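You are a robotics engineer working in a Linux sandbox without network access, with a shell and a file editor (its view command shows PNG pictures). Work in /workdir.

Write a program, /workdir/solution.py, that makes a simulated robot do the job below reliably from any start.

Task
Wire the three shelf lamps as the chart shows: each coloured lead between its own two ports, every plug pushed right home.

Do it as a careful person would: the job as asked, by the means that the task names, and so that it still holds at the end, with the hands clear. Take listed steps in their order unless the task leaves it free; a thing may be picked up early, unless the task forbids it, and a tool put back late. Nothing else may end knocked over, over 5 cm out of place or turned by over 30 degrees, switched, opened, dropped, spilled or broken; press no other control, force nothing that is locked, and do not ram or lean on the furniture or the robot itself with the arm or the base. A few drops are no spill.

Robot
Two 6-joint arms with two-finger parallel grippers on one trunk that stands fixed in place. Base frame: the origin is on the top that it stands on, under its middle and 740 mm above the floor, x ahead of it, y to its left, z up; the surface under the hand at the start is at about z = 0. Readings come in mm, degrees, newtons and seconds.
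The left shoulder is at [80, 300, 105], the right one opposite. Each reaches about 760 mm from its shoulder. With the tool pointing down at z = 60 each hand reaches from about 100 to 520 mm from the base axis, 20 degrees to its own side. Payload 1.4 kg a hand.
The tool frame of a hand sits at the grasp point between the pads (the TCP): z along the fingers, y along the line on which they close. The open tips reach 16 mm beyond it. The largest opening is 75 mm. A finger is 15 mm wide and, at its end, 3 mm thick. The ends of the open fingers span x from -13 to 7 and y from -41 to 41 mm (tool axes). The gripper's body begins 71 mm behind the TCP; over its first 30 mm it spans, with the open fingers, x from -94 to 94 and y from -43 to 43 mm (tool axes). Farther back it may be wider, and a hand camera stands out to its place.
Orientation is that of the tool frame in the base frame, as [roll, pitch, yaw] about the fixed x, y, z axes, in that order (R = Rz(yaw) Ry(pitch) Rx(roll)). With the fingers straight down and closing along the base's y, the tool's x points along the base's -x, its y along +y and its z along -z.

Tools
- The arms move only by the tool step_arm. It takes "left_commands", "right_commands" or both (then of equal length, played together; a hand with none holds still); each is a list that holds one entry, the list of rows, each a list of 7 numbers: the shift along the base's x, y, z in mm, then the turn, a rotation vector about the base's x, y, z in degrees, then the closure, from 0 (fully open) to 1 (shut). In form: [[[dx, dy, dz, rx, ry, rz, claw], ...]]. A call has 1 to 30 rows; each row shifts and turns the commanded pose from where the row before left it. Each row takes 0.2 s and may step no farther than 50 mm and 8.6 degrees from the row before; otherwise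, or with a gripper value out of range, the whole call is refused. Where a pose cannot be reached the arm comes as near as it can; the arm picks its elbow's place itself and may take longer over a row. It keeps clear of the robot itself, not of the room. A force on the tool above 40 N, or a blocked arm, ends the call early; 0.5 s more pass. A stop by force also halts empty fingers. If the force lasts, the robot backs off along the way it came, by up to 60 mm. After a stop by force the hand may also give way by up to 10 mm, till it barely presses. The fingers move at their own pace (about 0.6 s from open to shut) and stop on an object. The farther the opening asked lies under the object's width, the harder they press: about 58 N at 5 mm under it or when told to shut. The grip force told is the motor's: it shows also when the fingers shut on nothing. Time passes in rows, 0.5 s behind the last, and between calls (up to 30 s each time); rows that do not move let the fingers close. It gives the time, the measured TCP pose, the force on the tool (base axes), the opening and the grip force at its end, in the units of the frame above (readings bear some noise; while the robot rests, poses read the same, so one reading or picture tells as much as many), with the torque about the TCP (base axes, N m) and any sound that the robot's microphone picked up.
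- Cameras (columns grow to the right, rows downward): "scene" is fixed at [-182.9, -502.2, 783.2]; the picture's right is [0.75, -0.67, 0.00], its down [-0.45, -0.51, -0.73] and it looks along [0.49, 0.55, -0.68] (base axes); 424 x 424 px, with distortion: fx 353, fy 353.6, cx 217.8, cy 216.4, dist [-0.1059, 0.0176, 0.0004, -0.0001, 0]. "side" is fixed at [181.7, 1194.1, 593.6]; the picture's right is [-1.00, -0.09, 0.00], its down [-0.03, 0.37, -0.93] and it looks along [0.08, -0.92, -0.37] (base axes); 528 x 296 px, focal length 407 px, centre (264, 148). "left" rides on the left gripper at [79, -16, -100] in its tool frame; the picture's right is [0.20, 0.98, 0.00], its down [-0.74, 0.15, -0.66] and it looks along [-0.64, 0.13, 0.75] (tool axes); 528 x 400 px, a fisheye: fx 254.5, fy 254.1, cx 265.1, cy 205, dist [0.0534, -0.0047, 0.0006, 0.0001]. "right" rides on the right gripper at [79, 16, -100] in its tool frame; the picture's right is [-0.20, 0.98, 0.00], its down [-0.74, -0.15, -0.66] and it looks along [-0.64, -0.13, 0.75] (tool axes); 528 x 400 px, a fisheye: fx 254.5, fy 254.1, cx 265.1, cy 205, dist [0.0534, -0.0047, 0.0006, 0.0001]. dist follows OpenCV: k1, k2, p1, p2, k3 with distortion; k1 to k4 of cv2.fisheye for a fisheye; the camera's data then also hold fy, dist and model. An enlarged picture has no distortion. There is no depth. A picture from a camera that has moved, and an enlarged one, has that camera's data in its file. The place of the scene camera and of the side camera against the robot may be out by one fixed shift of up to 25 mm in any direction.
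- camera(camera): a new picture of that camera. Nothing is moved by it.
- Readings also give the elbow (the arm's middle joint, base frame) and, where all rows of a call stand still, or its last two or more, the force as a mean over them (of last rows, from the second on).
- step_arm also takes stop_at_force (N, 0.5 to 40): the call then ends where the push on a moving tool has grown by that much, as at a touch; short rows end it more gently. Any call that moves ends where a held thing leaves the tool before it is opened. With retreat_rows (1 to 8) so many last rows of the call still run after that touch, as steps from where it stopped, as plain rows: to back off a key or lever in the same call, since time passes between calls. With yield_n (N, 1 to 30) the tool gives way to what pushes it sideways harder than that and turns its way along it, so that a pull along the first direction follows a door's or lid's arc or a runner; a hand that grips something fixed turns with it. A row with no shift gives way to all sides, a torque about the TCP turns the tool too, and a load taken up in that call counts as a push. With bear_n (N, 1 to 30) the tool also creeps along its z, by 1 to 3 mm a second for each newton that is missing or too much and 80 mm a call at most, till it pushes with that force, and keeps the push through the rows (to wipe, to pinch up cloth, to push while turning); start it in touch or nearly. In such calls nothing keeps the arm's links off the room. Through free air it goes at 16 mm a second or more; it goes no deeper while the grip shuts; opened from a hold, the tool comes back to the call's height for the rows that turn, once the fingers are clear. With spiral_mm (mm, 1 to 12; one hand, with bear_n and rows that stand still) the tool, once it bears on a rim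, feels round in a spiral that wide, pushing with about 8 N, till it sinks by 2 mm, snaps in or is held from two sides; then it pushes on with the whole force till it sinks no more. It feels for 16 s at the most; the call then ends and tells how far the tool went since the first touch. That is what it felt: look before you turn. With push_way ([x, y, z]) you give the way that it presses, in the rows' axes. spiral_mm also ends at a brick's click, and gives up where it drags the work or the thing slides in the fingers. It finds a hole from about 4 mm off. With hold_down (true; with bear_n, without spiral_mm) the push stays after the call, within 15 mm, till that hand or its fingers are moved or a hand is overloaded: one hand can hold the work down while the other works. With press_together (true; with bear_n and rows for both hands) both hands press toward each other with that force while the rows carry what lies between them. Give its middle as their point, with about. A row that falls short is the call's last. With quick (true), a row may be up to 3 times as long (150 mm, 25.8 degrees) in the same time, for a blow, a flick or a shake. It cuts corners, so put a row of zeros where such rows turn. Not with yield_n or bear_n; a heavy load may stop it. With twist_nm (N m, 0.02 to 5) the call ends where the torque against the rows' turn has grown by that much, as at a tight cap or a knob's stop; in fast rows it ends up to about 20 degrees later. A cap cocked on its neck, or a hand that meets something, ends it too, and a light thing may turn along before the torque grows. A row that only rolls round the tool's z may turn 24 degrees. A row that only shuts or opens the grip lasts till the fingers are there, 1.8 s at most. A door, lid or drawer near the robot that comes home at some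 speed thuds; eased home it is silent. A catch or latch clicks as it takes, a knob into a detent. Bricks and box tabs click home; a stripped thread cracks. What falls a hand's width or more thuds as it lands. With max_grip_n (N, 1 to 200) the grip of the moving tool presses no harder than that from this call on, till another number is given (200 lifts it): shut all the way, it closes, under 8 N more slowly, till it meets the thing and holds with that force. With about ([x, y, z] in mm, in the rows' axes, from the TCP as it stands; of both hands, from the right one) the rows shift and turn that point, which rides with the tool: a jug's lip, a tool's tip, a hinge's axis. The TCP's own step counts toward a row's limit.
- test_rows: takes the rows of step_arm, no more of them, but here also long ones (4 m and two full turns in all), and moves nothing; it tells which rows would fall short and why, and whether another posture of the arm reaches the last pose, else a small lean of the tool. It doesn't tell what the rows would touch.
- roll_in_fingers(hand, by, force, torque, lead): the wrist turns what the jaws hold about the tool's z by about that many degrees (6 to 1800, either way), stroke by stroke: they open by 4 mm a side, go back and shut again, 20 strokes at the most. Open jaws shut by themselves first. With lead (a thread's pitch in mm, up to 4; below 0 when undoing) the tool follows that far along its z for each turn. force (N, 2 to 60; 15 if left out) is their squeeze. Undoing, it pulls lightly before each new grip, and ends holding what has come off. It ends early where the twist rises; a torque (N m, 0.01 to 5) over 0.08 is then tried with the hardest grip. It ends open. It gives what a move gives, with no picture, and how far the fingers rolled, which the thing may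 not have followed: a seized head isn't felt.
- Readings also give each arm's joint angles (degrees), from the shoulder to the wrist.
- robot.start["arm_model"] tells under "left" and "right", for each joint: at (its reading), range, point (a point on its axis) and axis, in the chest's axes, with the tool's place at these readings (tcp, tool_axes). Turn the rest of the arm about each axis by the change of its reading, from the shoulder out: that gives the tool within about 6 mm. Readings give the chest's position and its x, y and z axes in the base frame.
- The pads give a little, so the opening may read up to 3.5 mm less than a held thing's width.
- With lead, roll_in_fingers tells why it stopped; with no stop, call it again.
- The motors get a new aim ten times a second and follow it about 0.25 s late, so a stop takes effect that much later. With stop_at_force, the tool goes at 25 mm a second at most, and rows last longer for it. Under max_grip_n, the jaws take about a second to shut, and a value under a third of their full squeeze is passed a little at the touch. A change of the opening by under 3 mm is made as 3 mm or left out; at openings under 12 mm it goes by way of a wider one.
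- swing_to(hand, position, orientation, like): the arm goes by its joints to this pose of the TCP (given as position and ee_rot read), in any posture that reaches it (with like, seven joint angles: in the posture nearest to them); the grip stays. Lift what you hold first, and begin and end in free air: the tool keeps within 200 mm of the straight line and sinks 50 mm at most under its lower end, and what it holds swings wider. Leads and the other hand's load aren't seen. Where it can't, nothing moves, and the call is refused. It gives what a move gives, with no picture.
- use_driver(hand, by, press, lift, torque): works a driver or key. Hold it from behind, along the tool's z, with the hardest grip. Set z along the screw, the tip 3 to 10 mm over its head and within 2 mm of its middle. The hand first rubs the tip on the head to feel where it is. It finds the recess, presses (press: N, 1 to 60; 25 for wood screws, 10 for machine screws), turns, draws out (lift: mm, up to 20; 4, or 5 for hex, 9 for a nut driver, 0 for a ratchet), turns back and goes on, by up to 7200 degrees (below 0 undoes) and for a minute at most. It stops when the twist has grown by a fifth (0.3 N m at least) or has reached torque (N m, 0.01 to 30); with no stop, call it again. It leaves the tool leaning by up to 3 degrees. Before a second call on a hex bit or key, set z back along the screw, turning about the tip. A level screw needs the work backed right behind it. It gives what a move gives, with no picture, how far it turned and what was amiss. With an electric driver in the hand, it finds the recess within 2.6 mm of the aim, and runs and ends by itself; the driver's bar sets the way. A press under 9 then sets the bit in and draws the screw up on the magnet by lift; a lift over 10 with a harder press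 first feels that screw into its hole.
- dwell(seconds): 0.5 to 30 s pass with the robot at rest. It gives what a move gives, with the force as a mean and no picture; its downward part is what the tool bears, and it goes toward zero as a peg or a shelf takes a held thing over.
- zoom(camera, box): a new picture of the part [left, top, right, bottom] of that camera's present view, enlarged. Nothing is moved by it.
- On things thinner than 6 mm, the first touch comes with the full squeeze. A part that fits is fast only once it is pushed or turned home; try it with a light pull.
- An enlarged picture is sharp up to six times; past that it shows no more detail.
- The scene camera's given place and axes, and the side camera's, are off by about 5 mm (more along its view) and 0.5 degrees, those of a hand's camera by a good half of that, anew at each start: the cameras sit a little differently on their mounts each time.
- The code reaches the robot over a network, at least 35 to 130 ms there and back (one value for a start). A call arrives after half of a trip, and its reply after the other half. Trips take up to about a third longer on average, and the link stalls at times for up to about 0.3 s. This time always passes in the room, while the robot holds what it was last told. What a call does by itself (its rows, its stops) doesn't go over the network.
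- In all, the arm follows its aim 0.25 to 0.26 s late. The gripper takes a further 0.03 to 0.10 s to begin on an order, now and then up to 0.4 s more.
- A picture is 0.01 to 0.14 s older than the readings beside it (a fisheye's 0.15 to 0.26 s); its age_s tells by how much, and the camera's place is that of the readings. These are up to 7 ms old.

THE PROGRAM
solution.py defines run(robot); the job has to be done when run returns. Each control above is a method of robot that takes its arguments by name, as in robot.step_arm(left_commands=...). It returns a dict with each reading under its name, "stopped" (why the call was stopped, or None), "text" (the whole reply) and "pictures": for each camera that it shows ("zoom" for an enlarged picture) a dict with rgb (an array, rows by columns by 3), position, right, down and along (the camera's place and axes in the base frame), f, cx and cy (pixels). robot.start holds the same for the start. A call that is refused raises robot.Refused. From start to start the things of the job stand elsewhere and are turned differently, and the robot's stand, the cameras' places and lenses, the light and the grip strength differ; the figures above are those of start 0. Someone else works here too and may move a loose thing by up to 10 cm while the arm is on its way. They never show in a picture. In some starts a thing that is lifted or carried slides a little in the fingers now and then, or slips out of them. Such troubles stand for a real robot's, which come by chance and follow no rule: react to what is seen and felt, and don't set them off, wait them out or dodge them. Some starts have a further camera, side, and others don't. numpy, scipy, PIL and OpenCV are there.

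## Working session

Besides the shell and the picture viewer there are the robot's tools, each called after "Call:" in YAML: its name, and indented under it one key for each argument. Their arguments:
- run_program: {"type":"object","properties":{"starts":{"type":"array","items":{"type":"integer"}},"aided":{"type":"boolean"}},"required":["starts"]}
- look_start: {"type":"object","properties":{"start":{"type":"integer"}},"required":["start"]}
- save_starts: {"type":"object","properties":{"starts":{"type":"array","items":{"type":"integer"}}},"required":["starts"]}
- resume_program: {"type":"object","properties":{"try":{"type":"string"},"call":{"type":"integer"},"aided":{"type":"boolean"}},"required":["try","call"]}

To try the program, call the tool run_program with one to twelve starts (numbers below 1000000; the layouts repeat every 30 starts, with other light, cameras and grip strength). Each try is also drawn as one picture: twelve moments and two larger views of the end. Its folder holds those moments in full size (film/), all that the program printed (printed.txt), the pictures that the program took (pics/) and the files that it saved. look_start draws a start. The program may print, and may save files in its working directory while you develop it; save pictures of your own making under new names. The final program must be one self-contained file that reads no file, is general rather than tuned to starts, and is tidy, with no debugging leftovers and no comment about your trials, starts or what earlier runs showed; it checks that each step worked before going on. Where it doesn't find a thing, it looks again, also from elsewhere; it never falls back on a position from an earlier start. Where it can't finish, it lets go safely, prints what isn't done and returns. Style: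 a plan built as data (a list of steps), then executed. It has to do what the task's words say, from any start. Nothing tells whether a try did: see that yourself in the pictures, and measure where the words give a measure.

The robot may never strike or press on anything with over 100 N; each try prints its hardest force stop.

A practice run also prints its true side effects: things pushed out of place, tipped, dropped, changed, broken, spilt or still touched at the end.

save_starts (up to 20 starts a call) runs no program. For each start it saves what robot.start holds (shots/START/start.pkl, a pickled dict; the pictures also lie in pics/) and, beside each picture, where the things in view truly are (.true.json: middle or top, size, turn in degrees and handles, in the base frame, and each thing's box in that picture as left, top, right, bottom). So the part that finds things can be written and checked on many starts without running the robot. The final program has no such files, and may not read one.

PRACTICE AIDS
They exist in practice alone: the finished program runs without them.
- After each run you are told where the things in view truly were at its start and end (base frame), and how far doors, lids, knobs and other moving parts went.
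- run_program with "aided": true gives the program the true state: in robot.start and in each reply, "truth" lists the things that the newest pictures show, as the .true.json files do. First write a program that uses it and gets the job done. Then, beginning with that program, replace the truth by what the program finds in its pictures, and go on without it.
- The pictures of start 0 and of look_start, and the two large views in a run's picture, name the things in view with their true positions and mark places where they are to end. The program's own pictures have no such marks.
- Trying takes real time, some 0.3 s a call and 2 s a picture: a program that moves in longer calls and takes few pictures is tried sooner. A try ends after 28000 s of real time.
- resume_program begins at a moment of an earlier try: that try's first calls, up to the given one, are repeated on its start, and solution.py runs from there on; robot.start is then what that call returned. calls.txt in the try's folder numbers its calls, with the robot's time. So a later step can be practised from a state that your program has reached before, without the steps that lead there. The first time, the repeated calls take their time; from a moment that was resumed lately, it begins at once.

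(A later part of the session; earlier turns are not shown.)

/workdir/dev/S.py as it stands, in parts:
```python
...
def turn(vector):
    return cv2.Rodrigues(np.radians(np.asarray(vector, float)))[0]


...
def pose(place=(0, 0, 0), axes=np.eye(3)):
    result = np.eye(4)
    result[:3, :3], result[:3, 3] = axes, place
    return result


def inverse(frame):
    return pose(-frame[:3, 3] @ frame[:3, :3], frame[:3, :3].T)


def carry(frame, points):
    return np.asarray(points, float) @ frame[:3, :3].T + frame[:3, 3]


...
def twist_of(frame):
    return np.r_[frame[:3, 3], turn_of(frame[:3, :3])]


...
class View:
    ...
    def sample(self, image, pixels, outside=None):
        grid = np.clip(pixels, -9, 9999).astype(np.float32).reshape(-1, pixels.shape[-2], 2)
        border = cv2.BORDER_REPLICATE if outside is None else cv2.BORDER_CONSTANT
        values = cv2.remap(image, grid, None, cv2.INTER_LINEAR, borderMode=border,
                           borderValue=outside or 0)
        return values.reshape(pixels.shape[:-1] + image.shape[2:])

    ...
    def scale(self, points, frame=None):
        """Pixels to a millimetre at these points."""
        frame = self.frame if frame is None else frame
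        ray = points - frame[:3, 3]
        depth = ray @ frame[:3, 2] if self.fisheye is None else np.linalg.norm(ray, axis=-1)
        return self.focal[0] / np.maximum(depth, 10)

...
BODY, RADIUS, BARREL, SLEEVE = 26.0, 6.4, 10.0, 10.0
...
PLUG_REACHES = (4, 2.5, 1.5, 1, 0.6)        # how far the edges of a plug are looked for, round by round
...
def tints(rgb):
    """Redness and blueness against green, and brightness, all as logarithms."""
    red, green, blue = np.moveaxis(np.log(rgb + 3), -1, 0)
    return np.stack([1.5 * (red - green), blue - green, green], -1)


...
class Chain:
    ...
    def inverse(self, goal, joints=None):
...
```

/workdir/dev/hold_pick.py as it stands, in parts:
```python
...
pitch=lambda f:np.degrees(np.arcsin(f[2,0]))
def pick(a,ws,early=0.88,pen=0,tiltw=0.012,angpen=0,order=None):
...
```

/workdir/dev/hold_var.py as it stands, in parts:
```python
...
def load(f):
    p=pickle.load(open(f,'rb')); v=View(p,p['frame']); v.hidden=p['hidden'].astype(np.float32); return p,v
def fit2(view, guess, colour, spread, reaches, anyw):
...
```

```bash
cd /workdir/dev; cat >> hold_pick.py <<'E'
from collections import Counter
print(Counter((a['f'][8:].split('/')[0],a['colour'][:3]) for a in R if abs(pitch(pick(a,ws=(.7,)))-a['pitch'])>8).most_common())
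E
python hold_pick.py | tail -1; cat > hold_slip.py <<'E'
import sys,pickle,random,numpy as np,cv2,time
from S import *
from hold_var import fit2,load,pitch
from multiprocessing import Pool
def near(v,guess,colour,anyw):
    spread=(2, 0.5, 2, 0.01, 3, 1.2); doubt=3 if colour=='black' else 1; T=[]
    for (rise,tilt),reaches in product(((0, 0), (-3, 0), (2, 10), (4, 20), (0, -10)),(PLUG_REACHES[2:], PLUG_REACHES)):
        start = guess @ pose((-BODY / 2, 0, rise), turn(Y * tilt)) @ pose(X * BODY / 2)
        frame,share,_=fit2(v,start,colour,np.divide(spread,(1,1,1,1,doubt,1)),reaches,anyw)
        change = twist_of(pose(X * BODY / 2) @ inverse(guess) @ frame @ pose(-X * BODY / 2))
        T.append((share-np.linalg.norm(change*[.02,.01,.01,0,.012*doubt,.005]),frame,share))
        if T[-1][0]>.88: break
    return max(T,key=lambda t:t[0])[1:]
def measure(v,guess,colour,anyw):
    for slide in (0,-6,6):
        frame,share=near(v,guess@pose(X*slide),colour,anyw)
        if share>(.7 if slide else .55): return frame,share
    return guess,0
P_=[(4,0,0),(-4,0,0),(8,0,0),(-8,0,0),(0,3,0),(0,-3,0),(0,0,10),(0,0,-10),(0,0,18),(0,0,-18)]
def one(a):
    p,v=load(a['f']); good=p['plug']
    v.img=tints(cv2.GaussianBlur(v.rgb, (0, 0), 0.5 + v.scale(good[:3, 3]) / 8)); out=[]
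    for dx,dz,tilt in P_:
        guess=good@pose((-16+dx,0,dz),turn(Y*tilt))@pose(X*16); row=[]
        for anyw in (0,.7):
            f,s=measure(v,guess,p['colour'],anyw); e=carry(inverse(good)@f,X*10)-X*10
            row.append((abs(e[0]),np.hypot(*e[1:]),s))
        out.append(row)
    return p['colour'],out
if __name__=='__main__':
    A=[a for a in pickle.load(open('hold_set.pkl','rb')) if a['f'][-5]=='h' and abs(pitch(a['est'])-a['pitch'])<2]; random.seed(2)
    with Pool(2) as P: R=P.map(one,random.sample(A,70),2)
    for black in (False,True):
        M=np.array([r[1] for r in R if (r[0]=='black')==black]); print('black' if black else 'coloured',len(M))
        for k,q in enumerate(P_): print(q,*[f"| lateral>1.5: {(M[:,k,j,1]>1.5).mean():.2f} x>3: {(M[:,k,j,0]>3).mean():.2f} share {np.median(M[:,k,j,2]):.2f}" for j in (0,1)])
E
time python hold_slip.py
```

```text
[(('030_start1203', 'bla'), 25), (('027_start9', 'bla'), 7), (('040_start815317', 'yel'), 5), (('026_start4', 'ora'), 4), (('030_start9625', 'bla'), 4), (('026_start3', 'bla'), 3), (('035_start841102', 'yel'), 3), (('040_start103372', 'yel'), 3), (('040_start697528', 'yel'), 3), (('040_start697528', 'bla'), 3), (('040_start838772', 'yel'), 3), (('027_start14', 'bla'), 2), (('029_start58', 'bla'), 2), (('035_start367449', 'bla'), 2), (('035_start742333', 'yel'), 2), (('036_start476102', 'ora'), 2), (('040_start126270', 'bla'), 2), (('040_start548589', 'bla'), 2), (('028_start46', 'yel'), 1), (('028_start50', 'ora'), 1), (('029_start53', 'ora'), 1), (('029_start58', 'yel'), 1), (('030_start10800', 'bla'), 1), (('035_start655964', 'bla'), 1), (('035_start842232', 'red'), 1), (('035_start842232', 'bla'), 1), (('036_start380461', 'yel'), 1), (('036_start65998', 'bla'), 1), (('040_start142849', 'bla'), 1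), (('040_start180570', 'bla'), 1)]
coloured 53
(4, 0, 0) | lateral>1.5: 0.02 x>3: 0.08 share 1.00 | lateral>1.5: 0.02 x>3: 0.09 share 0.95
(-4, 0, 0) | lateral>1.5: 0.02 x>3: 0.04 share 1.00 | lateral>1.5: 0.00 x>3: 0.15 share 1.00
(8, 0, 0) | lateral>1.5: 0.08 x>3: 0.91 share 0.96 | lateral>1.5: 0.19 x>3: 1.00 share 0.95
(-8, 0, 0) | lateral>1.5: 0.02 x>3: 0.92 share 1.00 | lateral>1.5: 0.08 x>3: 0.96 share 1.00
(0, 3, 0) | lateral>1.5: 0.00 x>3: 0.00 share 1.00 | lateral>1.5: 0.02 x>3: 0.00 share 0.96
(0, -3, 0) | lateral>1.5: 0.02 x>3: 0.02 share 1.00 | lateral>1.5: 0.04 x>3: 0.00 share 0.96
(0, 0, 10) | lateral>1.5: 0.00 x>3: 0.00 share 1.00 | lateral>1.5: 0.06 x>3: 0.00 share 1.00
(0, 0, -10) | lateral>1.5: 0.02 x>3: 0.00 share 1.00 | lateral>1.5: 0.11 x>3: 0.00 share 1.00
(0, 0, 18) | lateral>1.5: 0.72 x>3: 0.15 share 0.92 | lateral>1.5: 0.77 x>3: 0.11 share 0.92
(0, 0, -18) | lateral>1.5: 0.06 x>3: 0.06 share 1.00 | lateral>1.5: 0.21 x>3: 0.08 share 1.00
black 17
(4, 0, 0) | lateral>1.5: 0.06 x>3: 0.00 share 0.95 | lateral>1.5: 0.00 x>3: 0.06 share 0.95
(-4, 0, 0) | lateral>1.5: 0.06 x>3: 0.00 share 0.95 | lateral>1.5: 0.00 x>3: 0.00 share 0.96
(8, 0, 0) | lateral>1.5: 0.12 x>3: 0.71 share 0.95 | lateral>1.5: 0.18 x>3: 0.76 share 0.95
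(-8, 0, 0) | lateral>1.5: 0.06 x>3: 0.47 share 0.95 | lateral>1.5: 0.12 x>3: 0.82 share 0.95
(0, 3, 0) | lateral>1.5: 0.12 x>3: 0.00 share 0.95 | lateral>1.5: 0.06 x>3: 0.00 share 0.96
(0, -3, 0) | lateral>1.5: 0.12 x>3: 0.00 share 0.95 | lateral>1.5: 0.06 x>3: 0.00 share 0.95
(0, 0, 10) | lateral>1.5: 0.59 x>3: 0.35 share 0.88 | lateral>1.5: 0.41 x>3: 0.65 share 0.94
(0, 0, -10) | lateral>1.5: 0.35 x>3: 0.53 share 0.85 | lateral>1.5: 0.53 x>3: 0.53 share 0.83
(0, 0, 18) | lateral>1.5: 1.00 x>3: 0.12 share 0.83 | lateral>1.5: 1.00 x>3: 0.06 share 0.89
(0, 0, -18) | lateral>1.5: 0.94 x>3: 0.12 share 0.59 | lateral>1.5: 1.00 x>3: 0.12 share 0.70
real	2m31.450s
user	4m56.621s
sys	0m1.197s
```

```bash
cd /workdir; cat dev/mk.sh; wc -l src/*.py; ls
```

```text
cd /workdir; cat $(LC_ALL=C ls src/*.py) > dev/all.py
grep -v '#dbg$' dev/all.py > dev/S.py
if [ "$1" = final ]; then cp dev/S.py solution.py; elif [ "$1" = dbg ]; then cat dev/all.py dev/dbg.py $2 > solution.py; fi
   193 src/a_base.py
   128 src/b_board.py
    32 src/bb_chart.py
    57 src/c_hand.py
   387 src/d_plug.py
   254 src/e_arm.py
    87 src/f_room.py
   764 src/h_job.py
    50 src/i_plan.py
  1952 total
dev
pics
runs
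shots
solution.py
src
src_v1
src_v2
src_v3
src_v4
src_v5
src_v6
src_v7
src_v8
src_v9
start0
```

```bash
cd /workdir; cat src/d_plug.py
```

```text
# ---------------------------------------------------------------- the plugs
# A plug's frame lies in the middle of its body's front face, with x toward the tip.

BODY, RADIUS, BARREL, SLEEVE = 26.0, 6.4, 10.0, 10.0
AXIS_Z = 6.5
PLUG_REACHES = (4, 2.5, 1.5, 1, 0.6)        # how far the edges of a plug are looked for, round by round
HUES = {"red": (8, 22), "orange": (-49, 17), "yellow": (-88, 19), "blue": (135, 30)}     # against the table
COLOURS = [*HUES, "black"]


class Plug:
    def __init__(self, colour, frame, score):
        self.colour, self.frame, self.score = colour, frame, score

    @property
    def middle(self):
        return middle_of(self.frame)


def lying(place, heading):
    return pose((place[0], place[1], AXIS_Z), turn(Z * heading))


def middle_of(frame):
    return carry(frame, -X * BODY / 2)


def crosses(eye, points, back, front, radius):
    """Whether the rays from the eye through these points meet a cylinder on the plug's axis."""
    rays = points - eye
    slope = rays[:, 1:] / np.where(np.abs(rays[:, :1]) < 1e-6, 1e-6, rays[:, :1])
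    x = np.clip(eye[0] - slope @ eye[1:] / (slope ** 2).sum(1), back, front)
    return np.linalg.norm(eye[1:] + (x - eye[0])[:, None] * slope, axis=1) < radius


def plug_outline(eye):
    """The outline of body and sleeve from this place in the plug's frame, as in board_outline."""
    sideways = unit(np.cross(X, eye))
    toward = np.cross(sideways, X)
    x = np.r_[np.linspace(-1.5, 2 - BODY, 10), -BODY - np.linspace(2, 9, 5)][:, None]
    radius = np.interp(-x, (BODY - 1, BODY, BODY + SLEEVE), (RADIUS, 4.0, 2.8))
    tilt = np.minimum(radius / (eye @ toward), 0.99)
    angles = np.radians(np.arange(0, 360, 12))[:, None]
    radial = np.cos(angles) * sideways + np.sin(angles) * toward
    parts = []
    for sign, end, rounding in ((1, 0, 0.4), (-1, -BODY, 1.0)):
        outward = sign * sideways * np.sqrt(1 - tilt ** 2) + toward * tilt
        parts.append(np.hstack([X * x + radius * outward, X + 0 * x, outward]))
        core, along = X * (end - sign * rounding) + radial * (RADIUS - rounding), np.cross(X, radial)
        outward = unit(np.cross(along, core - eye))
        outward *= np.sign((outward * (radial + sign * X)).sum(1, keepdims=True))
        on_rim = np.minimum((outward * radial).sum(1), sign * outward[:, 0]) >= 0
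        parts.append(np.hstack([core + rounding * outward, along, outward])[on_rim])
    points, along, outward = np.split(np.vstack(parts), 3, axis=1)
    clear = ~np.any([crosses(eye, points + 0.8 * outward, *part) for part in (
        (0.3 - BODY, -0.3, RADIUS), (-BODY - SLEEVE, -BODY, 3.4), (-BODY - 30, -BODY - SLEEVE, 3), (0, BARREL, 3))], 0)
    return points[clear], along[clear], outward[clear]


def tints(rgb):
    """Redness and blueness against green, and brightness, all as logarithms."""
    red, green, blue = np.moveaxis(np.log(rgb + 3), -1, 0)
    return np.stack([1.5 * (red - green), blue - green, green], -1)


def ramp(values, none, full):
    return np.clip((values - none) / (full - none), 0, 1).astype(np.float32)


def table_grid(view, z, pitch):
    """The places in front of the board that the picture shows well enough, and their pixels."""
    eye = view.frame[:3, 3]
    x, y = np.meshgrid(np.arange(-420, -5, pitch), eye[1] + np.arange(-400, 400, pitch))
    places = np.stack([x, y, 0 * x + z], -1)
    pixels = view.project(places)
    good = view.shows(pixels) & (np.abs(y) < 630) & (view.scale(places) > 0.6) & (unit(eye - places)[..., 2] > 0.2)
    return places[good], pixels[good]


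def colour_maps(view, table):
    """For each colour of lead, how far every pixel may be of it, and how far it surely is.

    The two differ under a cable that crosses it, and for black, which is hard to tell from its
    shadow. A gleam is a pale streak in a strong colour, and is given the colour around it.
    """
    tint = tints(cv2.GaussianBlur(view.rgb, (0, 0), 0.8)) - table
    scale = view.focal[0] / max(100, 1.2 * view.frame[2, 3])

    def closed(image, width):
        return cv2.morphologyEx(image, cv2.MORPH_CLOSE, np.ones((2 * int(width * scale / 2) + 1,) * 2, np.uint8))

    chroma, darkness = tint[..., :2], closed(tint[..., 2], 24) - tint[..., 2]
    strength = np.linalg.norm(chroma, axis=2)
    gleam = (closed(strength, 8) > np.maximum(strength + 0.08, 0.7)) & (strength > 0.15)
    gleam &= closed(tint[..., 2], 8) - tint[..., 2] < 0.1
    around = cv2.GaussianBlur(np.dstack([chroma, 1 + 0 * strength]) * strength[..., None] ** 4, (0, 0), 2 * scale)
    chroma = np.where(gleam[..., None], around[..., :2] / (around[..., 2:] + 1e-6), chroma)
    strength, hue = np.linalg.norm(chroma, axis=2), np.degrees(np.arctan2(chroma[..., 1], chroma[..., 0]))
    vivid, grey = ramp(strength, 0.3, 0.6), ramp(strength, 0.75, 0.55)
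    maps = {colour: np.dstack([vivid * ramp(np.abs(wrapped(hue - middle)), width + 5, width - 5)] * 2)
            for colour, (middle, width) in HUES.items()}
    cool = ramp(cv2.GaussianBlur(chroma @ np.array([-0.56, 0.83]), (0, 0), 1.0), 0, 0.1)
    dark = grey * ramp(darkness + 0.25 * cool * ramp(darkness, 0.2, 0.5), 0.55, 0.9)
    dark = np.maximum(dark, closed(dark, 6) * cool * grey)
    maps["black"] = np.dstack([dark * (0.85 + 0.15 * cool), dark * (0.3 + 0.7 * cool)])
    for colour in COLOURS:
        crossing = cv2.dilate(np.max([maps[other][..., 1] for other in COLOURS if other != colour], 0), None)
        maps[colour][..., 0] = np.maximum(maps[colour][..., 0], 0.9 * crossing * closed(maps[colour][..., 1], 9))
    return {**maps, "any hue": np.dstack([ramp(strength, 0.6, 0.8)] * 2)}


def table_tint(view):
    _, pixels = table_grid(view, 0, 6)
    tint = tints(view.rgb[tuple(pixels.round().astype(int).T[::-1])])
    return np.median(tint[tint[:, 2] >= np.median(tint[:, 2])], 0)


def likeness(view, image, frame, shifts):
    """How well a plug in this frame, moved by each of these shifts, fills its outline in a colour map."""
    eye = carry(inverse(frame), view.frame[:3, 3])
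    points, _, outward = plug_outline(eye)
    tail, nose = X * np.linspace(-BODY - 3, -BODY - 16, 8)[:, None], X * np.linspace(3, 16, 8)[:, None]
    tail, nose = (line[~crosses(eye, line, -BODY, 0, RADIUS + 1)] for line in (tail, nose))
    probes = np.vstack([points - 1.8 * outward, tail, points + 2.2 * outward, nose])
    inside = np.arange(len(probes)) < len(points) + len(tail)
    pixels = view.project(carry(frame, probes) + shifts[:, None])
    values, seen = view.sample(image, pixels), view.shows(pixels)
    means = [(values[..., k] * seen)[:, part].sum(1) / np.maximum(seen[:, part].sum(1), 0.8 * part.sum())
             for k, part in enumerate((inside, ~inside))]
    return means[0] - means[1]


def find_plugs(view, colours):
    """The plugs of these colours that lie on the table in this picture."""
    places, pixels = table_grid(view, AXIS_Z, 2)
    rows, columns = pixels.round().astype(int).T[::-1]
    found, maps = [], view.maps
    for colour in colours:
        mask = (cv2.GaussianBlur(maps[colour][..., 0], (0, 0), 1.0) > 0.4).astype(np.uint8)
        depth = cv2.distanceTransform(mask, cv2.DIST_L2, 5)[rows, columns] / view.scale(places)
        left = np.flatnonzero((depth > 3.6) & (depth < 12))
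        for _ in range(12):
            if not len(left):
                break
            seed = places[left[np.abs(depth[left] - 6.5).argmin()]]
            near = np.linalg.norm(places[left] - seed, axis=1) < 24
            shifts, left = places[left[near]] - seed, left[~near]
            trials = []
            for heading in range(0, 360, 10):
                frame = lying(seed, heading) @ pose(X * BODY / 2)
                scores = likeness(view, maps[colour], frame, shifts)
                trials.append((scores.max(), shifted(frame, shifts[scores.argmax()])))
            score, frame = max(trials, key=lambda trial: trial[0])
            whole = carry(frame, [(BARREL, 0, 0), (-BODY - SLEEVE - 6, 0, 0), (-BODY / 2, 0, 0)])
            if score > 0.55 and view.shows(view.project(whole)).all():
                better, _ = fit_plug(view, frame, colour, (2, 2, 0.01, 0.01, 0.01, 5), (1.5, 1.5, 1))
                refit = likeness(view, maps[colour], better, np.zeros((1, 3)))[0]
                found.append(Plug(colour, better if refit > score - 0.08 else frame, max(score, refit)))
    plugs = []
    for plug in sorted(found, key=lambda plug: -plug.score):
        if plug.score > 0.62 and all(distance(plug.middle, other.middle) > (20 if other.colour == plug.colour else 9)
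                                     for other in plugs):
            plugs.append(plug)
    return plugs


def refind_plug(view, guess, colour):
    """The frame of a lying plug that is expected close to this one, and how well it shows there."""
    shifts = np.array([(x, y, 0) for x in np.arange(-6, 6.1, 1.5) for y in np.arange(-6, 6.1, 1.5)])
    trials = []
    for angle in (0, -5, 5, -10, 10):
        frame = guess @ pose(-X * BODY / 2, turn(Z * angle)) @ pose(X * BODY / 2)
        scores = likeness(view, view.maps[colour], frame, shifts)
        scores = scores - 0.01 * np.linalg.norm(shifts, axis=1) - 0.003 * abs(angle)
        trials.append((scores.max(), shifted(frame, shifts[scores.argmax()])))
    score, frame = max(trials, key=lambda trial: trial[0])
    better, _ = fit_plug(view, frame, colour, (2, 2, 0.01, 0.01, 0.01, 5), (1.5, 1, 0.6))
    refit = likeness(view, view.maps[colour], better, np.zeros((1, 3)))[0]
    return better if refit > score - 0.08 else frame, max(score, refit)


def fit_plug(view, guess, colour, spread, reaches=PLUG_REACHES):
    """The plug's frame from its outline, and the share of the outline that fits."""
    x, share = np.zeros(6), 0
    image = tints(cv2.GaussianBlur(view.rgb, (0, 0), 0.5 + view.scale(guess[:3, 3]) / 8))
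    for reach in reaches:
        plug = guess @ twist(x)
        camera = inverse(plug) @ view.frame
        scale = view.scale(plug[:3, 3])
        inner = view.project(np.array([(along, side, 0) for along in np.linspace(-5, 5 - BODY, 6)
                                       for side in (-3, 0, 3)]), camera)
        points, along, outward = plug_outline(camera[:3, 3])
        pixels, across = view.normals(points, along, outward, camera)
        keep = view.shows(pixels)
        if keep.sum() < 8 or view.shows(inner).sum() < 3:
            return plug, 0
        own = np.median(view.sample(image, inner)[view.shows(inner)], 0)
        unlike = np.linalg.norm((image - own) * [1, 1, 0.6 if colour == "black" else 0.1], axis=2).astype(np.float32)
        points, across = points[keep], across[keep]
        found, strength = view.edges(unlike, pixels[keep], across, max(1.5, reach * scale))
        weight = (strength > 0.02) / (0.15 * scale + 0.3)

        def errors(step):
            return ((view.project(points, inverse(guess @ twist(step)) @ view.frame) - found) * across).sum(1) * weight

        x, _ = solve(errors, x, spread, outlier=1 + reach)
        share = np.mean((np.abs(errors(x)) < 2) & (weight > 0))
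    return guess @ twist(x), share


def fit_near_plug(view, guess, colour, spread):
    """As fit_plug, for a plug at the fingers, which is seen from behind and may be tilted.

    The lit back of a black plug hardly shows, which looks like a tilt; so that needs more to speak for it.
    """
    doubt, trials = 3 if colour == "black" else 1, []
    postures = ((0, 0), (-3, 0), (2, 10), (4, 20), (0, -10))
    for (rise, tilt), reaches in product(postures, (PLUG_REACHES[2:], PLUG_REACHES)):
        start = guess @ pose((-BODY / 2, 0, rise), turn(Y * tilt)) @ pose(X * BODY / 2)
        frame, share = fit_plug(view, start, colour, np.divide(spread, (1, 1, 1, 1, doubt, 1)), reaches)
        change = twist_of(pose(X * BODY / 2) @ inverse(guess) @ frame @ pose(-X * BODY / 2))
        trials.append((share - np.linalg.norm(change * [0.02, 0.01, 0.01, 0, 0.012 * doubt, 0.005]), frame, share))
        if trials[-1][0] > 0.88:
            break
    return max(trials, key=lambda trial: trial[0])[1:]


def seated_frame(port, depth=0.0):
    return pose(port_place(port) + X * depth)


def find_in_port(view, port, colour):
    """The plug at a port in a picture from high over it, scored by how well it fits, or None.

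    The plug's rear rim is measured against the front edges of the board. These go by tint, as brass gleams.
    """
    image = tints(cv2.GaussianBlur(view.rgb, (0, 0), 0.8)) * np.float32([3, 6, 1.5])
    for reach in (3, 1.5, 1):
        points, along, outward = board_outline(view.frame[:3, 3])
        near = (np.abs(points - port_place(port))[:, :2] < (5, 35)).all(1)
        near &= (along[:, 1] > 0.5) & (outward[:, 0] < -0.5)
        if near.any():
            pixels, across = view.normals(points[near], along[near], outward[near])
            scale = view.scale(points[near])
            found, strength = view.edges(image, pixels, across, reach * scale.mean())
            misses = (((found - pixels) * across).sum(1) / scale)[view.shows(pixels) & (strength > 0.1)]
            view.frame = shifted(view.frame, X * (np.median(misses) if len(misses) > 3 else 0))
    cover = port_place(port) + [(x, y, RADIUS) for x in (-5, 40) for y in (-15, 15)]
    cv2.fillConvexPoly(view.hidden, cv2.convexHull(np.clip(view.project(cover), -3000, 3000).astype(np.int32)), 1)
    shifts = np.array([(x, y, 0) for x in np.arange(-10, 1.1) for y in np.arange(-9, 9.1)])
    scores = likeness(view, view.maps[colour], seated_frame(port), shifts) + 0.002 * shifts[:, 0]
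    frame, share = fit_plug(view, shifted(seated_frame(port), shifts[scores.argmax()]), colour,
                            (3, 1, 0.3, 0.01, 0.5, 2), (3, 1.5, 1, 0.6))
    return Plug(colour, frame, share) if scores.max() > 0.35 else None


# ---------------------------------------------------------------- the cables

AROUND = np.stack(np.meshgrid(np.arange(-82, 26), np.arange(-56, 57), -2), -1)[:, :, 0].astype(float)
HOOP_HEIGHTS = (0, 10, 20, 30, 40)


def cable_mask(view, colour, places, width=3):
    pixels, eye = view.project(places), view.frame[:3, 3]
    mask = (view.sample(view.maps[colour][..., 1], pixels) > 0.5) & view.shows(pixels)
    if colour == "black":
        mask &= eye[0] + (places[..., 0] - eye[0]) * eye[2] / (eye[2] - places[..., 2]) < -3
    return cv2.morphologyEx(mask.astype(np.uint8), cv2.MORPH_OPEN, np.ones((width, width), np.uint8)) > 0


def cables_around(view, frame, colour, tied):
    """Which of the places AROUND a plug have a cable lying on them, and which may have one in the air.

    The leads that are tied to a port stand off the table, and one picture doesn't tell how far.
    """
    eye = carry(inverse(frame), view.frame[:3, 3])
    low, high = np.zeros((2, *AROUND.shape[:2]), bool)
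    for height in HOOP_HEIGHTS if tied else (0,):
        places = AROUND + Z * height
        body, tail, barrel = (crosses(eye, places.reshape(-1, 3), *part).reshape(low.shape) for part in (
            (-BODY - 2, 2, RADIUS + 2), (-BODY - 60, -BODY, 8), (0, BARREL + 3, 4.5)))
        for other in COLOURS:
            mask = cable_mask(view, other, carry(frame, places))
            mask &= ~(body | tail | barrel) if other == colour else True
            mask &= ~(barrel | body & (colour == "blue")) if other == "black" else True
            mask = cv2.morphologyEx(mask.astype(np.uint8), cv2.MORPH_OPEN, np.ones((3, 3), np.uint8)) > 0
            low |= mask & (height == 0)
            high |= mask & (other in tied)
    return low, high


def ways_out(frame, cables, side):
    """Shifts that take a plug, once raked to this side, out from under the cables around it, the shortest first."""
    taken = np.any(cables, 0) | (carry(frame, AROUND)[..., 0] > 0)
    space = cv2.distanceTransform(np.uint8(~taken), cv2.DIST_L2, 5)
    axis = X * np.linspace(-BODY, BARREL, 10)[:, None] + Y * side
    for length, bearing in [(0, 0), *product(range(15, 46, 5), (90, -90, 180, 120, -120, 150, -150))]:
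        shift = turn(Z * bearing) @ X * length
        columns, rows = (np.clip(axis + shift, AROUND[0, 0], AROUND[-1, -1]) - AROUND[0, 0])[:, :2].astype(int).T
        if space[rows, columns].min() > (11 if length else 8):
            yield frame[:3, :3] @ shift


def cable_on_top(view, frame, colour, tied):
    """Whether a lead that is tied to a port lies over this plug. Blue in the shade looks black."""
    others = tied - {colour} - ({"black"} if colour == "blue" else set())
    places = np.stack(np.meshgrid(np.arange(4 - BODY, BARREL, 0.5), np.arange(-4, 4.1, 0.5), RADIUS - 1), -1)[:, :, 0]
    on_body = places[..., 0] < -2
    on_barrel = (np.abs(places[..., 1]) < 2.5) & ~on_body
    return any((cable_mask(view, other, carry(frame, places - 3 * Z * on_barrel[..., None]), 5)
                & (on_body | on_barrel & (other != "black"))).sum() > 30 for other in others)


def cable_between(view, tool, gap, colour):
    """Whether another lead runs all along the gap between the open fingers, where the shade shifts its hue."""
    y, z = np.meshgrid(np.arange(-gap / 2, gap / 2, 0.5), np.arange(-3.5, 16.1, 0.5))
    places = carry(tool, np.stack([0 * y, y, z], -1))
    vivid, black, own = (cable_mask(view, name, places, 1) for name in ("any hue", "black", colour))
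    other = np.uint8((vivid | black & (colour != "blue")) & ~own)
    widths = cv2.morphologyEx(other, cv2.MORPH_OPEN, np.ones((4, 4), np.uint8)).sum(1) / 2
    return np.mean((0 < widths) & (widths < 8)) > 0.9


def pulls(view, colour, spot, tail, tied):
    """Ways to move the plug at a spot into the open by its cable, the best first.

    Each is a frame on a free stretch of the cable and a shift that keeps clear of the tied leads.
    If the plug's frame is known, as `tail`, stretches come first that an arc from its rear runs into.
    """
    corner = np.array([spot[0] - 200, spot[1] - 200, 0])
    grid = corner + np.stack(np.meshgrid(np.arange(400), np.arange(400), 2.5, indexing="ij"), -1)[:, :, 0]
    own = cable_mask(view, colour, grid, 2)
    depth = cv2.distanceTransform(np.uint8(own), cv2.DIST_L2, 5)
    barred = np.any([grid[..., 0] > -30] + [cable_mask(view, other, grid + Z * height, 2)
                                            for other in tied - {colour} for height in HOOP_HEIGHTS[:4]], 0)
    taken = np.any([barred] + [cable_mask(view, other, grid, 2) for other in COLOURS if other != colour], 0)
    way, space, room = (cv2.distanceTransform(np.uint8(~mask), cv2.DIST_L2, 5)
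                        for mask in (barred, taken, taken | (depth > 4.5) | ~view.shows(view.project(grid))))

    def at(image, place):
        return image[tuple(np.clip(place - corner, 0, 399).astype(int)[:2])]

    costs = np.linalg.norm((grid - spot)[..., :2], axis=2) + 8 * np.maximum(0, 18 - room)
    costs[(depth < 1.5) | (room < 9)] = np.inf
    found = []
    for _ in range(16):
        cost, best = costs.min(), np.unravel_index(costs.argmin(), costs.shape)
        if np.isinf(cost):
            break
        away = np.linalg.norm(grid - grid[best], axis=2)
        costs[away < 12] = np.inf
        points = grid[(away < 10) & own]
        sizes, axes = np.linalg.eigh(np.cov(points[:, :2].T))
        if sizes[1] < max(18, 5 * sizes[0]):
            continue
        frame = lying(points.mean(0), np.degrees(np.arctan2(axes[1, 1], axes[0, 1])))
        place = frame[:3, 3] * [1, 1, 0]
        if tail is not None:
            back, side, _ = carry(inverse(tail), place) + X * (BODY + SLEEVE)
            bend = np.degrees(np.arctan2(-side, -back))
            cost += abs(bend) + abs(wrapped(2 * (heading_of(frame) - heading_of(tail) - 2 * bend)))
        for bearing, length in product(range(0, 360, 30), (40, 60, 80)):
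            shift = turn(Z * bearing) @ X * length
            trail = (place + shift - spot) * [1, 1, 0]
            gain = np.linalg.norm(trail) - distance(place, spot)
            if gain > 25 and all(at(way, place + share * shift) > 9 for share in np.linspace(0, 1, 12)):
                landing = spot + unit(trail) * gain
                total = 0.3 * cost - 3 * min(at(space, landing), 30) + 25 * unit(trail)[0] + max(0, -220 - landing[0])
                found.append((total, frame, shift))
    return [pull[1:] for pull in sorted(found, key=lambda pull: pull[0])]


def tugs_at(end, place, shift, spot):
    """Whether shifting a place on a cable, whose loose plug is at a spot, may tug at its seated end."""
    behind, aside = end[0] - place[0], abs(place[1] - end[1])
    slack = max(distance(place, end) + 15, 340 - distance(place, spot))
    return behind < 170 and aside < 25 + 0.3 * behind or distance(place + shift, end) > slack


def hoop_depth(ports, place):
    """How far a place lies inside the hoop that a lead is likely to make between two ports."""
    a, b = (port_place(port)[:2] for port in ports)
    t = np.linspace(0, 1, 25)[:, None]
    curve = a + (b - a) * t * t * (3 - 2 * t) - X[:2] * (45 + (720 - 1.1 * distance(a, b)) * t * (1 - t))
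    return cv2.pointPolygonTest(np.float32([a, *curve, b]), place[:2].tolist(), True)
```

```bash
cd /workdir; cat dev/hold_var.py; echo ------; cat dev/hold_pick.py; echo -----; cat dev/hold_slip.py
```

```text
import sys,pickle,random,numpy as np,cv2,time
from S import *
from multiprocessing import Pool
pitch=lambda f:np.degrees(np.arcsin(f[2,0]))
def load(f):
    p=pickle.load(open(f,'rb')); v=View(p,p['frame']); v.hidden=p['hidden'].astype(np.float32); return p,v
def fit2(view, guess, colour, spread, reaches, anyw):
    x, share = np.zeros(6), 0
    image = view.img
    for reach in reaches:
        plug = guess @ twist(x)
        camera = inverse(plug) @ view.frame
        scale = view.scale(plug[:3, 3])
        inner = view.project(np.array([(along, side, 0) for along in np.linspace(-5, 5 - BODY, 6) for side in (-3, 0, 3)]), camera)
        points, along, outward = plug_outline(camera[:3, 3])
        pixels, across = view.normals(points, along, outward, camera)
        keep = view.shows(pixels)
        if keep.sum() < 8 or view.shows(inner).sum() < 3:
            return plug, 0, 0
        if anyw: unlike = image * np.float32([1,1,anyw])
        else:
            own = np.median(view.sample(image, inner)[view.shows(inner)], 0)
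            unlike = np.linalg.norm((image - own) * [1, 1, 0.6 if colour == "black" else 0.1], axis=2).astype(np.float32)
        points, across = points[keep], across[keep]
        found, strength = view.edges(unlike, pixels[keep], across, max(1.5, reach * scale))
        weight = (strength > 0.02) / (0.15 * scale + 0.3)
        def errors(step):
            return ((view.project(points, inverse(guess @ twist(step)) @ view.frame) - found) * across).sum(1) * weight
        x, _ = solve(errors, x, spread, outlier=1 + reach)
        share = np.mean((np.abs(errors(x)) < 2) & (weight > 0))
    eye=carry(inverse(guess@twist(x)),view.frame[:3,3])
    return guess @ twist(x), share, np.degrees(np.arctan2(np.hypot(*eye[1:]),-eye[0]-26))
def one(a):
    p,v=load(a['f']); guess=p['guess']; colour=p['colour']
    v.img=tints(cv2.GaussianBlur(v.rgb, (0, 0), 0.5 + v.scale(guess[:3, 3]) / 8))
    spread=(2, 0.5, 2, 0.01, 3, 1.2) if a['f'][-5]=='h' else (1.5, 3, 1, 0.01, 2.5, 5)
    doubt=3 if colour=='black' else 1; T=[]
    for k,((rise,tilt),reaches) in enumerate(product(((0, 0), (-3, 0), (2, 10), (4, 20), (0, -10)),(PLUG_REACHES[2:], PLUG_REACHES))):
        for anyw in (0,.3,.7):
            start = guess @ pose((-BODY / 2, 0, rise), turn(Y * tilt)) @ pose(X * BODY / 2)
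            frame,share,ang=fit2(v,start,colour,np.divide(spread,(1,1,1,1,doubt,1)),reaches,anyw)
            change = twist_of(pose(X * BODY / 2) @ inverse(guess) @ frame @ pose(-X * BODY / 2))
            T.append(dict(k=k,anyw=anyw,frame=frame,share=share,change=change,ang=ang))
    return dict(a,T=T)
if __name__=='__main__':
    A=pickle.load(open('hold_set.pkl','rb')); random.seed(1)
    odd=[a for a in A if abs(pitch(a['est'])-a['pitch'])>5 or abs(pitch(a['guess'])-a['pitch'])>5]
    rest=[a for a in A if not any(a is b for b in odd)]
    S_=[dict(a,odd=True) for a in odd]+[dict(a,odd=False) for a in random.sample(rest,250)]
    print(len(S_))
    with Pool(2) as P: R=P.map(one,S_,4)
    pickle.dump(R,open('hold_var.pkl','wb'))
------
import pickle,numpy as np
from S import *
R=pickle.load(open('hold_var.pkl','rb'))
pitch=lambda f:np.degrees(np.arcsin(f[2,0]))
def pick(a,ws,early=0.88,pen=0,tiltw=0.012,angpen=0,order=None):
    doubt=3 if a['colour']=='black' else 1; best=None
    T=[t for t in a['T'] if t['anyw'] in ws]
    if order: T=sorted(T,key=order)
    for t in T:
        s=t['share']-np.linalg.norm(t['change']*[.02,.01,.01,0,tiltw*doubt,.005])-pen*(t['anyw']>0)-angpen*(t['ang']<12)
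        if best is None or s>best[0]: best=(s,t)
        if s>early: break
    return best[1]['frame'] if best[1]['share']>.55 else a['guess']
def report(name,**k):
    out=[]
    for odd in (True,False):
        B=[a for a in R if a['odd']==odd]
        F=[pick(a,**k) for a in B]
        e=np.array([pitch(f)-a['pitch'] for f,a in zip(F,B)]); g=np.array([pitch(a['guess'])-a['pitch'] for a in B])
        tip=np.array([carry(f,X*10)[2]-(a['mid'][2]+23*np.sin(np.radians(a['pitch']))) for f,a in zip(F,B)])
        out.append(f"n={len(B)} >5:{(abs(e)>5).sum()} >8:{(abs(e)>8).sum()} spoilt:{((abs(g)<5)&(abs(e)>8)).sum()} mended:{((abs(g)>8)&(abs(e)<5)).sum()} sd {np.median(abs(e)):.2f} tipz {np.median(tip):.2f}+-{np.median(abs(tip-np.median(tip))):.2f}")
    print(f"{name:22s}",' | '.join(out))
report('current',ws=(0,))
report('any .3',ws=(.3,)); report('any .7',ws=(.7,))
for w in (.3,.7):
  for pen in (0,.05,.1): report(f'both {w} pen {pen}',ws=(0,w),pen=pen)
for ap in (.1,.2,.3):
    report(f'current ang {ap}',ws=(0,),angpen=ap); report(f'both .7 .05 ang {ap}',ws=(0,.7),pen=.05,angpen=ap)
report('current tilt .02',ws=(0,),tiltw=.02)
from collections import Counter
print(Counter((a['f'][8:].split('/')[0],a['colour'][:3]) for a in R if abs(pitch(pick(a,ws=(.7,)))-a['pitch'])>8).most_common())
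-----
import sys,pickle,random,numpy as np,cv2,time
from S import *
from hold_var import fit2,load,pitch
from multiprocessing import Pool
def near(v,guess,colour,anyw):
    spread=(2, 0.5, 2, 0.01, 3, 1.2); doubt=3 if colour=='black' else 1; T=[]
    for (rise,tilt),reaches in product(((0, 0), (-3, 0), (2, 10), (4, 20), (0, -10)),(PLUG_REACHES[2:], PLUG_REACHES)):
        start = guess @ pose((-BODY / 2, 0, rise), turn(Y * tilt)) @ pose(X * BODY / 2)
        frame,share,_=fit2(v,start,colour,np.divide(spread,(1,1,1,1,doubt,1)),reaches,anyw)
        change = twist_of(pose(X * BODY / 2) @ inverse(guess) @ frame @ pose(-X * BODY / 2))
        T.append((share-np.linalg.norm(change*[.02,.01,.01,0,.012*doubt,.005]),frame,share))
        if T[-1][0]>.88: break
    return max(T,key=lambda t:t[0])[1:]
def measure(v,guess,colour,anyw):
    for slide in (0,-6,6):
        frame,share=near(v,guess@pose(X*slide),colour,anyw)
        if share>(.7 if slide else .55): return frame,share
    return guess,0
P_=[(4,0,0),(-4,0,0),(8,0,0),(-8,0,0),(0,3,0),(0,-3,0),(0,0,10),(0,0,-10),(0,0,18),(0,0,-18)]
def one(a):
    p,v=load(a['f']); good=p['plug']
    v.img=tints(cv2.GaussianBlur(v.rgb, (0, 0), 0.5 + v.scale(good[:3, 3]) / 8)); out=[]
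    for dx,dz,tilt in P_:
        guess=good@pose((-16+dx,0,dz),turn(Y*tilt))@pose(X*16); row=[]
        for anyw in (0,.7):
            f,s=measure(v,guess,p['colour'],anyw); e=carry(inverse(good)@f,X*10)-X*10
            row.append((abs(e[0]),np.hypot(*e[1:]),s))
        out.append(row)
    return p['colour'],out
if __name__=='__main__':
    A=[a for a in pickle.load(open('hold_set.pkl','rb')) if a['f'][-5]=='h' and abs(pitch(a['est'])-a['pitch'])<2]; random.seed(2)
    with Pool(2) as P: R=P.map(one,random.sample(A,70),2)
    for black in (False,True):
        M=np.array([r[1] for r in R if (r[0]=='black')==black]); print('black' if black else 'coloured',len(M))
        for k,q in enumerate(P_): print(q,*[f"| lateral>1.5: {(M[:,k,j,1]>1.5).mean():.2f} x>3: {(M[:,k,j,0]>3).mean():.2f} share {np.median(M[:,k,j,2]):.2f}" for j in (0,1)])
```

```bash
cd /workdir; cat src/a_base.py
```

```text
"""Wire the three shelf lamps as the chart shows.

Units are mm, degrees and newtons. Poses are 4 x 4 matrices in the board's frame: the origin lies
on the table under the splitter's IN port, x points into the boxes, y to the left and z up.
"""
from collections import Counter, namedtuple
from contextlib import suppress
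from itertools import combinations, islice, permutations, product, takewhile

import cv2
import numpy as np
from scipy.optimize import linear_sum_assignment
from scipy.spatial.transform import Rotation

X, Y, Z = np.eye(3)


class Trouble(Exception):
    """A step did not work out."""


class Hidden(Trouble):
    """A plug can't be brought into sight."""


class Stopped(Trouble):
    """A move ended before its last row."""

    def __init__(self, why, text=""):
        super().__init__(why)
        self.text = text


class Short(Stopped):
    """The arm can get no farther on its way."""


# ---------------------------------------------------------------- geometry

def unit(v):
    return v / (np.linalg.norm(v, axis=-1, keepdims=True) + 1e-12)


def turn(vector):
    return cv2.Rodrigues(np.radians(np.asarray(vector, float)))[0]


def turn_of(matrix):
    return Rotation.from_matrix(matrix).as_rotvec(degrees=True)


def pose(place=(0, 0, 0), axes=np.eye(3)):
    result = np.eye(4)
    result[:3, :3], result[:3, 3] = axes, place
    return result


def inverse(frame):
    return pose(-frame[:3, 3] @ frame[:3, :3], frame[:3, :3].T)


def carry(frame, points):
    return np.asarray(points, float) @ frame[:3, :3].T + frame[:3, 3]


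def twist(step):
    """The pose that a shift and a rotation vector, six numbers in all, stand for."""
    return pose(step[:3], turn(step[3:]))


def twist_of(frame):
    return np.r_[frame[:3, 3], turn_of(frame[:3, :3])]


def shifted(frame, by):
    return pose(frame[:3, 3] + by, frame[:3, :3])


def blend(a, b, share):
    axes = turn(share * turn_of(b[:3, :3] @ a[:3, :3].T)) @ a[:3, :3]
    return pose(a[:3, 3] + share * (b[:3, 3] - a[:3, 3]), axes)


def squared_up(axes):
    u, _, v = np.linalg.svd(axes)
    return u @ v


def heading_of(frame):
    return np.degrees(np.arctan2(frame[1, 0], frame[0, 0]))


def distance(a, b):
    return np.linalg.norm(a[:2] - b[:2])


def bell(value, width):
    return np.exp(-0.5 * (value / width) ** 2)


def wrapped(angle):
    return (angle + 180) % 360 - 180


def solve(errors, x, spread, outlier=None, rounds=4):
    """Least squares with a prior of zero mean on x. Gives x and its information matrix."""
    x, prior = np.array(x, float), np.diag(1 / np.square(spread, dtype=float))
    for _ in range(rounds):
        e = errors(x)
        slope = np.stack([(errors(x + step) - e) / 1e-3 for step in np.eye(len(x)) * 1e-3], 1)
        weight = np.ones(len(e)) if outlier is None else 1 / (1 + (e / outlier) ** 2)
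        information = slope.T @ (slope * weight[:, None]) + prior
        x -= np.linalg.solve(information, slope.T @ (weight * e) + prior @ x)
    return x, information


# ---------------------------------------------------------------- pictures

class View:
    """A picture with its lens. `frame` is the camera's pose: x right, y down, z along the view."""

    def __init__(self, picture, frame=None):
        self.rgb = picture["rgb"].astype(np.float32)
        self.focal = np.array([picture["f"], picture.get("fy", picture["f"])])
        self.centre = np.array([picture["cx"], picture["cy"]]) - 0.5
        self.fisheye = picture["dist"] if picture.get("model") == "fisheye" else None
        self.size = np.array(self.rgb.shape[1::-1])
        self.frame = frame
        self.grey = cv2.GaussianBlur(self.rgb.mean(2), (0, 0), 0.5)
        self.root = cv2.GaussianBlur(np.sqrt(self.rgb + 4), (0, 0), 0.8)
        self.hidden = np.zeros(self.rgb.shape[:2], np.float32)
        if self.fisheye is not None:
            columns, rows = np.meshgrid(*map(np.arange, self.size))
            self.hidden[np.hypot(columns - self.centre[0], rows - self.centre[1]) > 256] = 1

    def project(self, points, frame=None):
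        frame = self.frame if frame is None else frame
        ray = (points - frame[:3, 3]) @ frame[:3, :3]
        if self.fisheye is None:
            flat = ray[..., :2] / np.maximum(ray[..., 2:], 1e-3)
        else:
            out = np.hypot(ray[..., 0], ray[..., 1]) + 1e-9
            angle = np.arctan2(out, ray[..., 2])
            angle = angle * np.polyval([*self.fisheye[::-1], 1], angle ** 2)
            flat = ray[..., :2] * (angle / out)[..., None]
        return flat * self.focal + self.centre

    def sample(self, image, pixels, outside=None):
        grid = np.clip(pixels, -9, 9999).astype(np.float32).reshape(-1, pixels.shape[-2], 2)
        border = cv2.BORDER_REPLICATE if outside is None else cv2.BORDER_CONSTANT
        values = cv2.remap(image, grid, None, cv2.INTER_LINEAR, borderMode=border,
                           borderValue=outside or 0)
        return values.reshape(pixels.shape[:-1] + image.shape[2:])

    def shows(self, pixels):
        return self.sample(self.hidden, pixels, outside=1) < 0.01

    def scale(self, points, frame=None):
        """Pixels to a millimetre at these points."""
        frame = self.frame if frame is None else frame
        ray = points - frame[:3, 3]
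        depth = ray @ frame[:3, 2] if self.fisheye is None else np.linalg.norm(ray, axis=-1)
        return self.focal[0] / np.maximum(depth, 10)

    def normals(self, points, along, outward, frame=None):
        """The pixels of outline points and the outline's outward directions in the picture."""
        pixels = self.project(points, frame)
        across = unit(self.project(points + 0.1 * along, frame) - pixels)[:, ::-1] * [1, -1]
        side = ((self.project(points + 0.1 * outward, frame) - pixels) * across).sum(1)
        return pixels, across * np.sign(side)[:, None]

    def edges(self, image, pixels, across, reach):
        """The nearest strong edges along these directions, and their strengths.

        In a grey image only rises count, in a colour image any change.
        """
        steps = np.arange(-np.ceil(reach) - 1.5, np.ceil(reach) + 1.6, 0.5)
        lines = pixels[:, None] + steps[:, None] * across[:, None]
        along = (across[:, ::-1] * [1, -1])[:, None]
        profile = sum(self.sample(image, lines + k * along) for k in (-1.5, -0.5, 0.5, 1.5)) / 4
        rise, steps = profile[:, 2:] - profile[:, :-2], steps[1:-1]
        rise = np.linalg.norm(rise, axis=2) if rise.ndim == 3 else rise
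        peak = (rise[:, 1:-1] >= rise[:, :-2]) & (rise[:, 1:-1] >= rise[:, 2:])
        best = (peak * rise[:, 1:-1] * np.exp(-0.5 * (steps[1:-1] / reach) ** 2)).argmax(1)
        each = np.arange(len(best))
        before, at, after = (rise[each, best + k] for k in range(3))
        offset = steps[best + 1] + 0.5 * summit(before, at, after)
        return pixels + offset[:, None] * across, at * peak[each, best]


def summit(before, at, after):
    """Where the parabola through three evenly spaced values peaks."""
    return np.clip(0.5 * (before - after) / (before - 2 * at + after - 1e-9), -1, 1)
```

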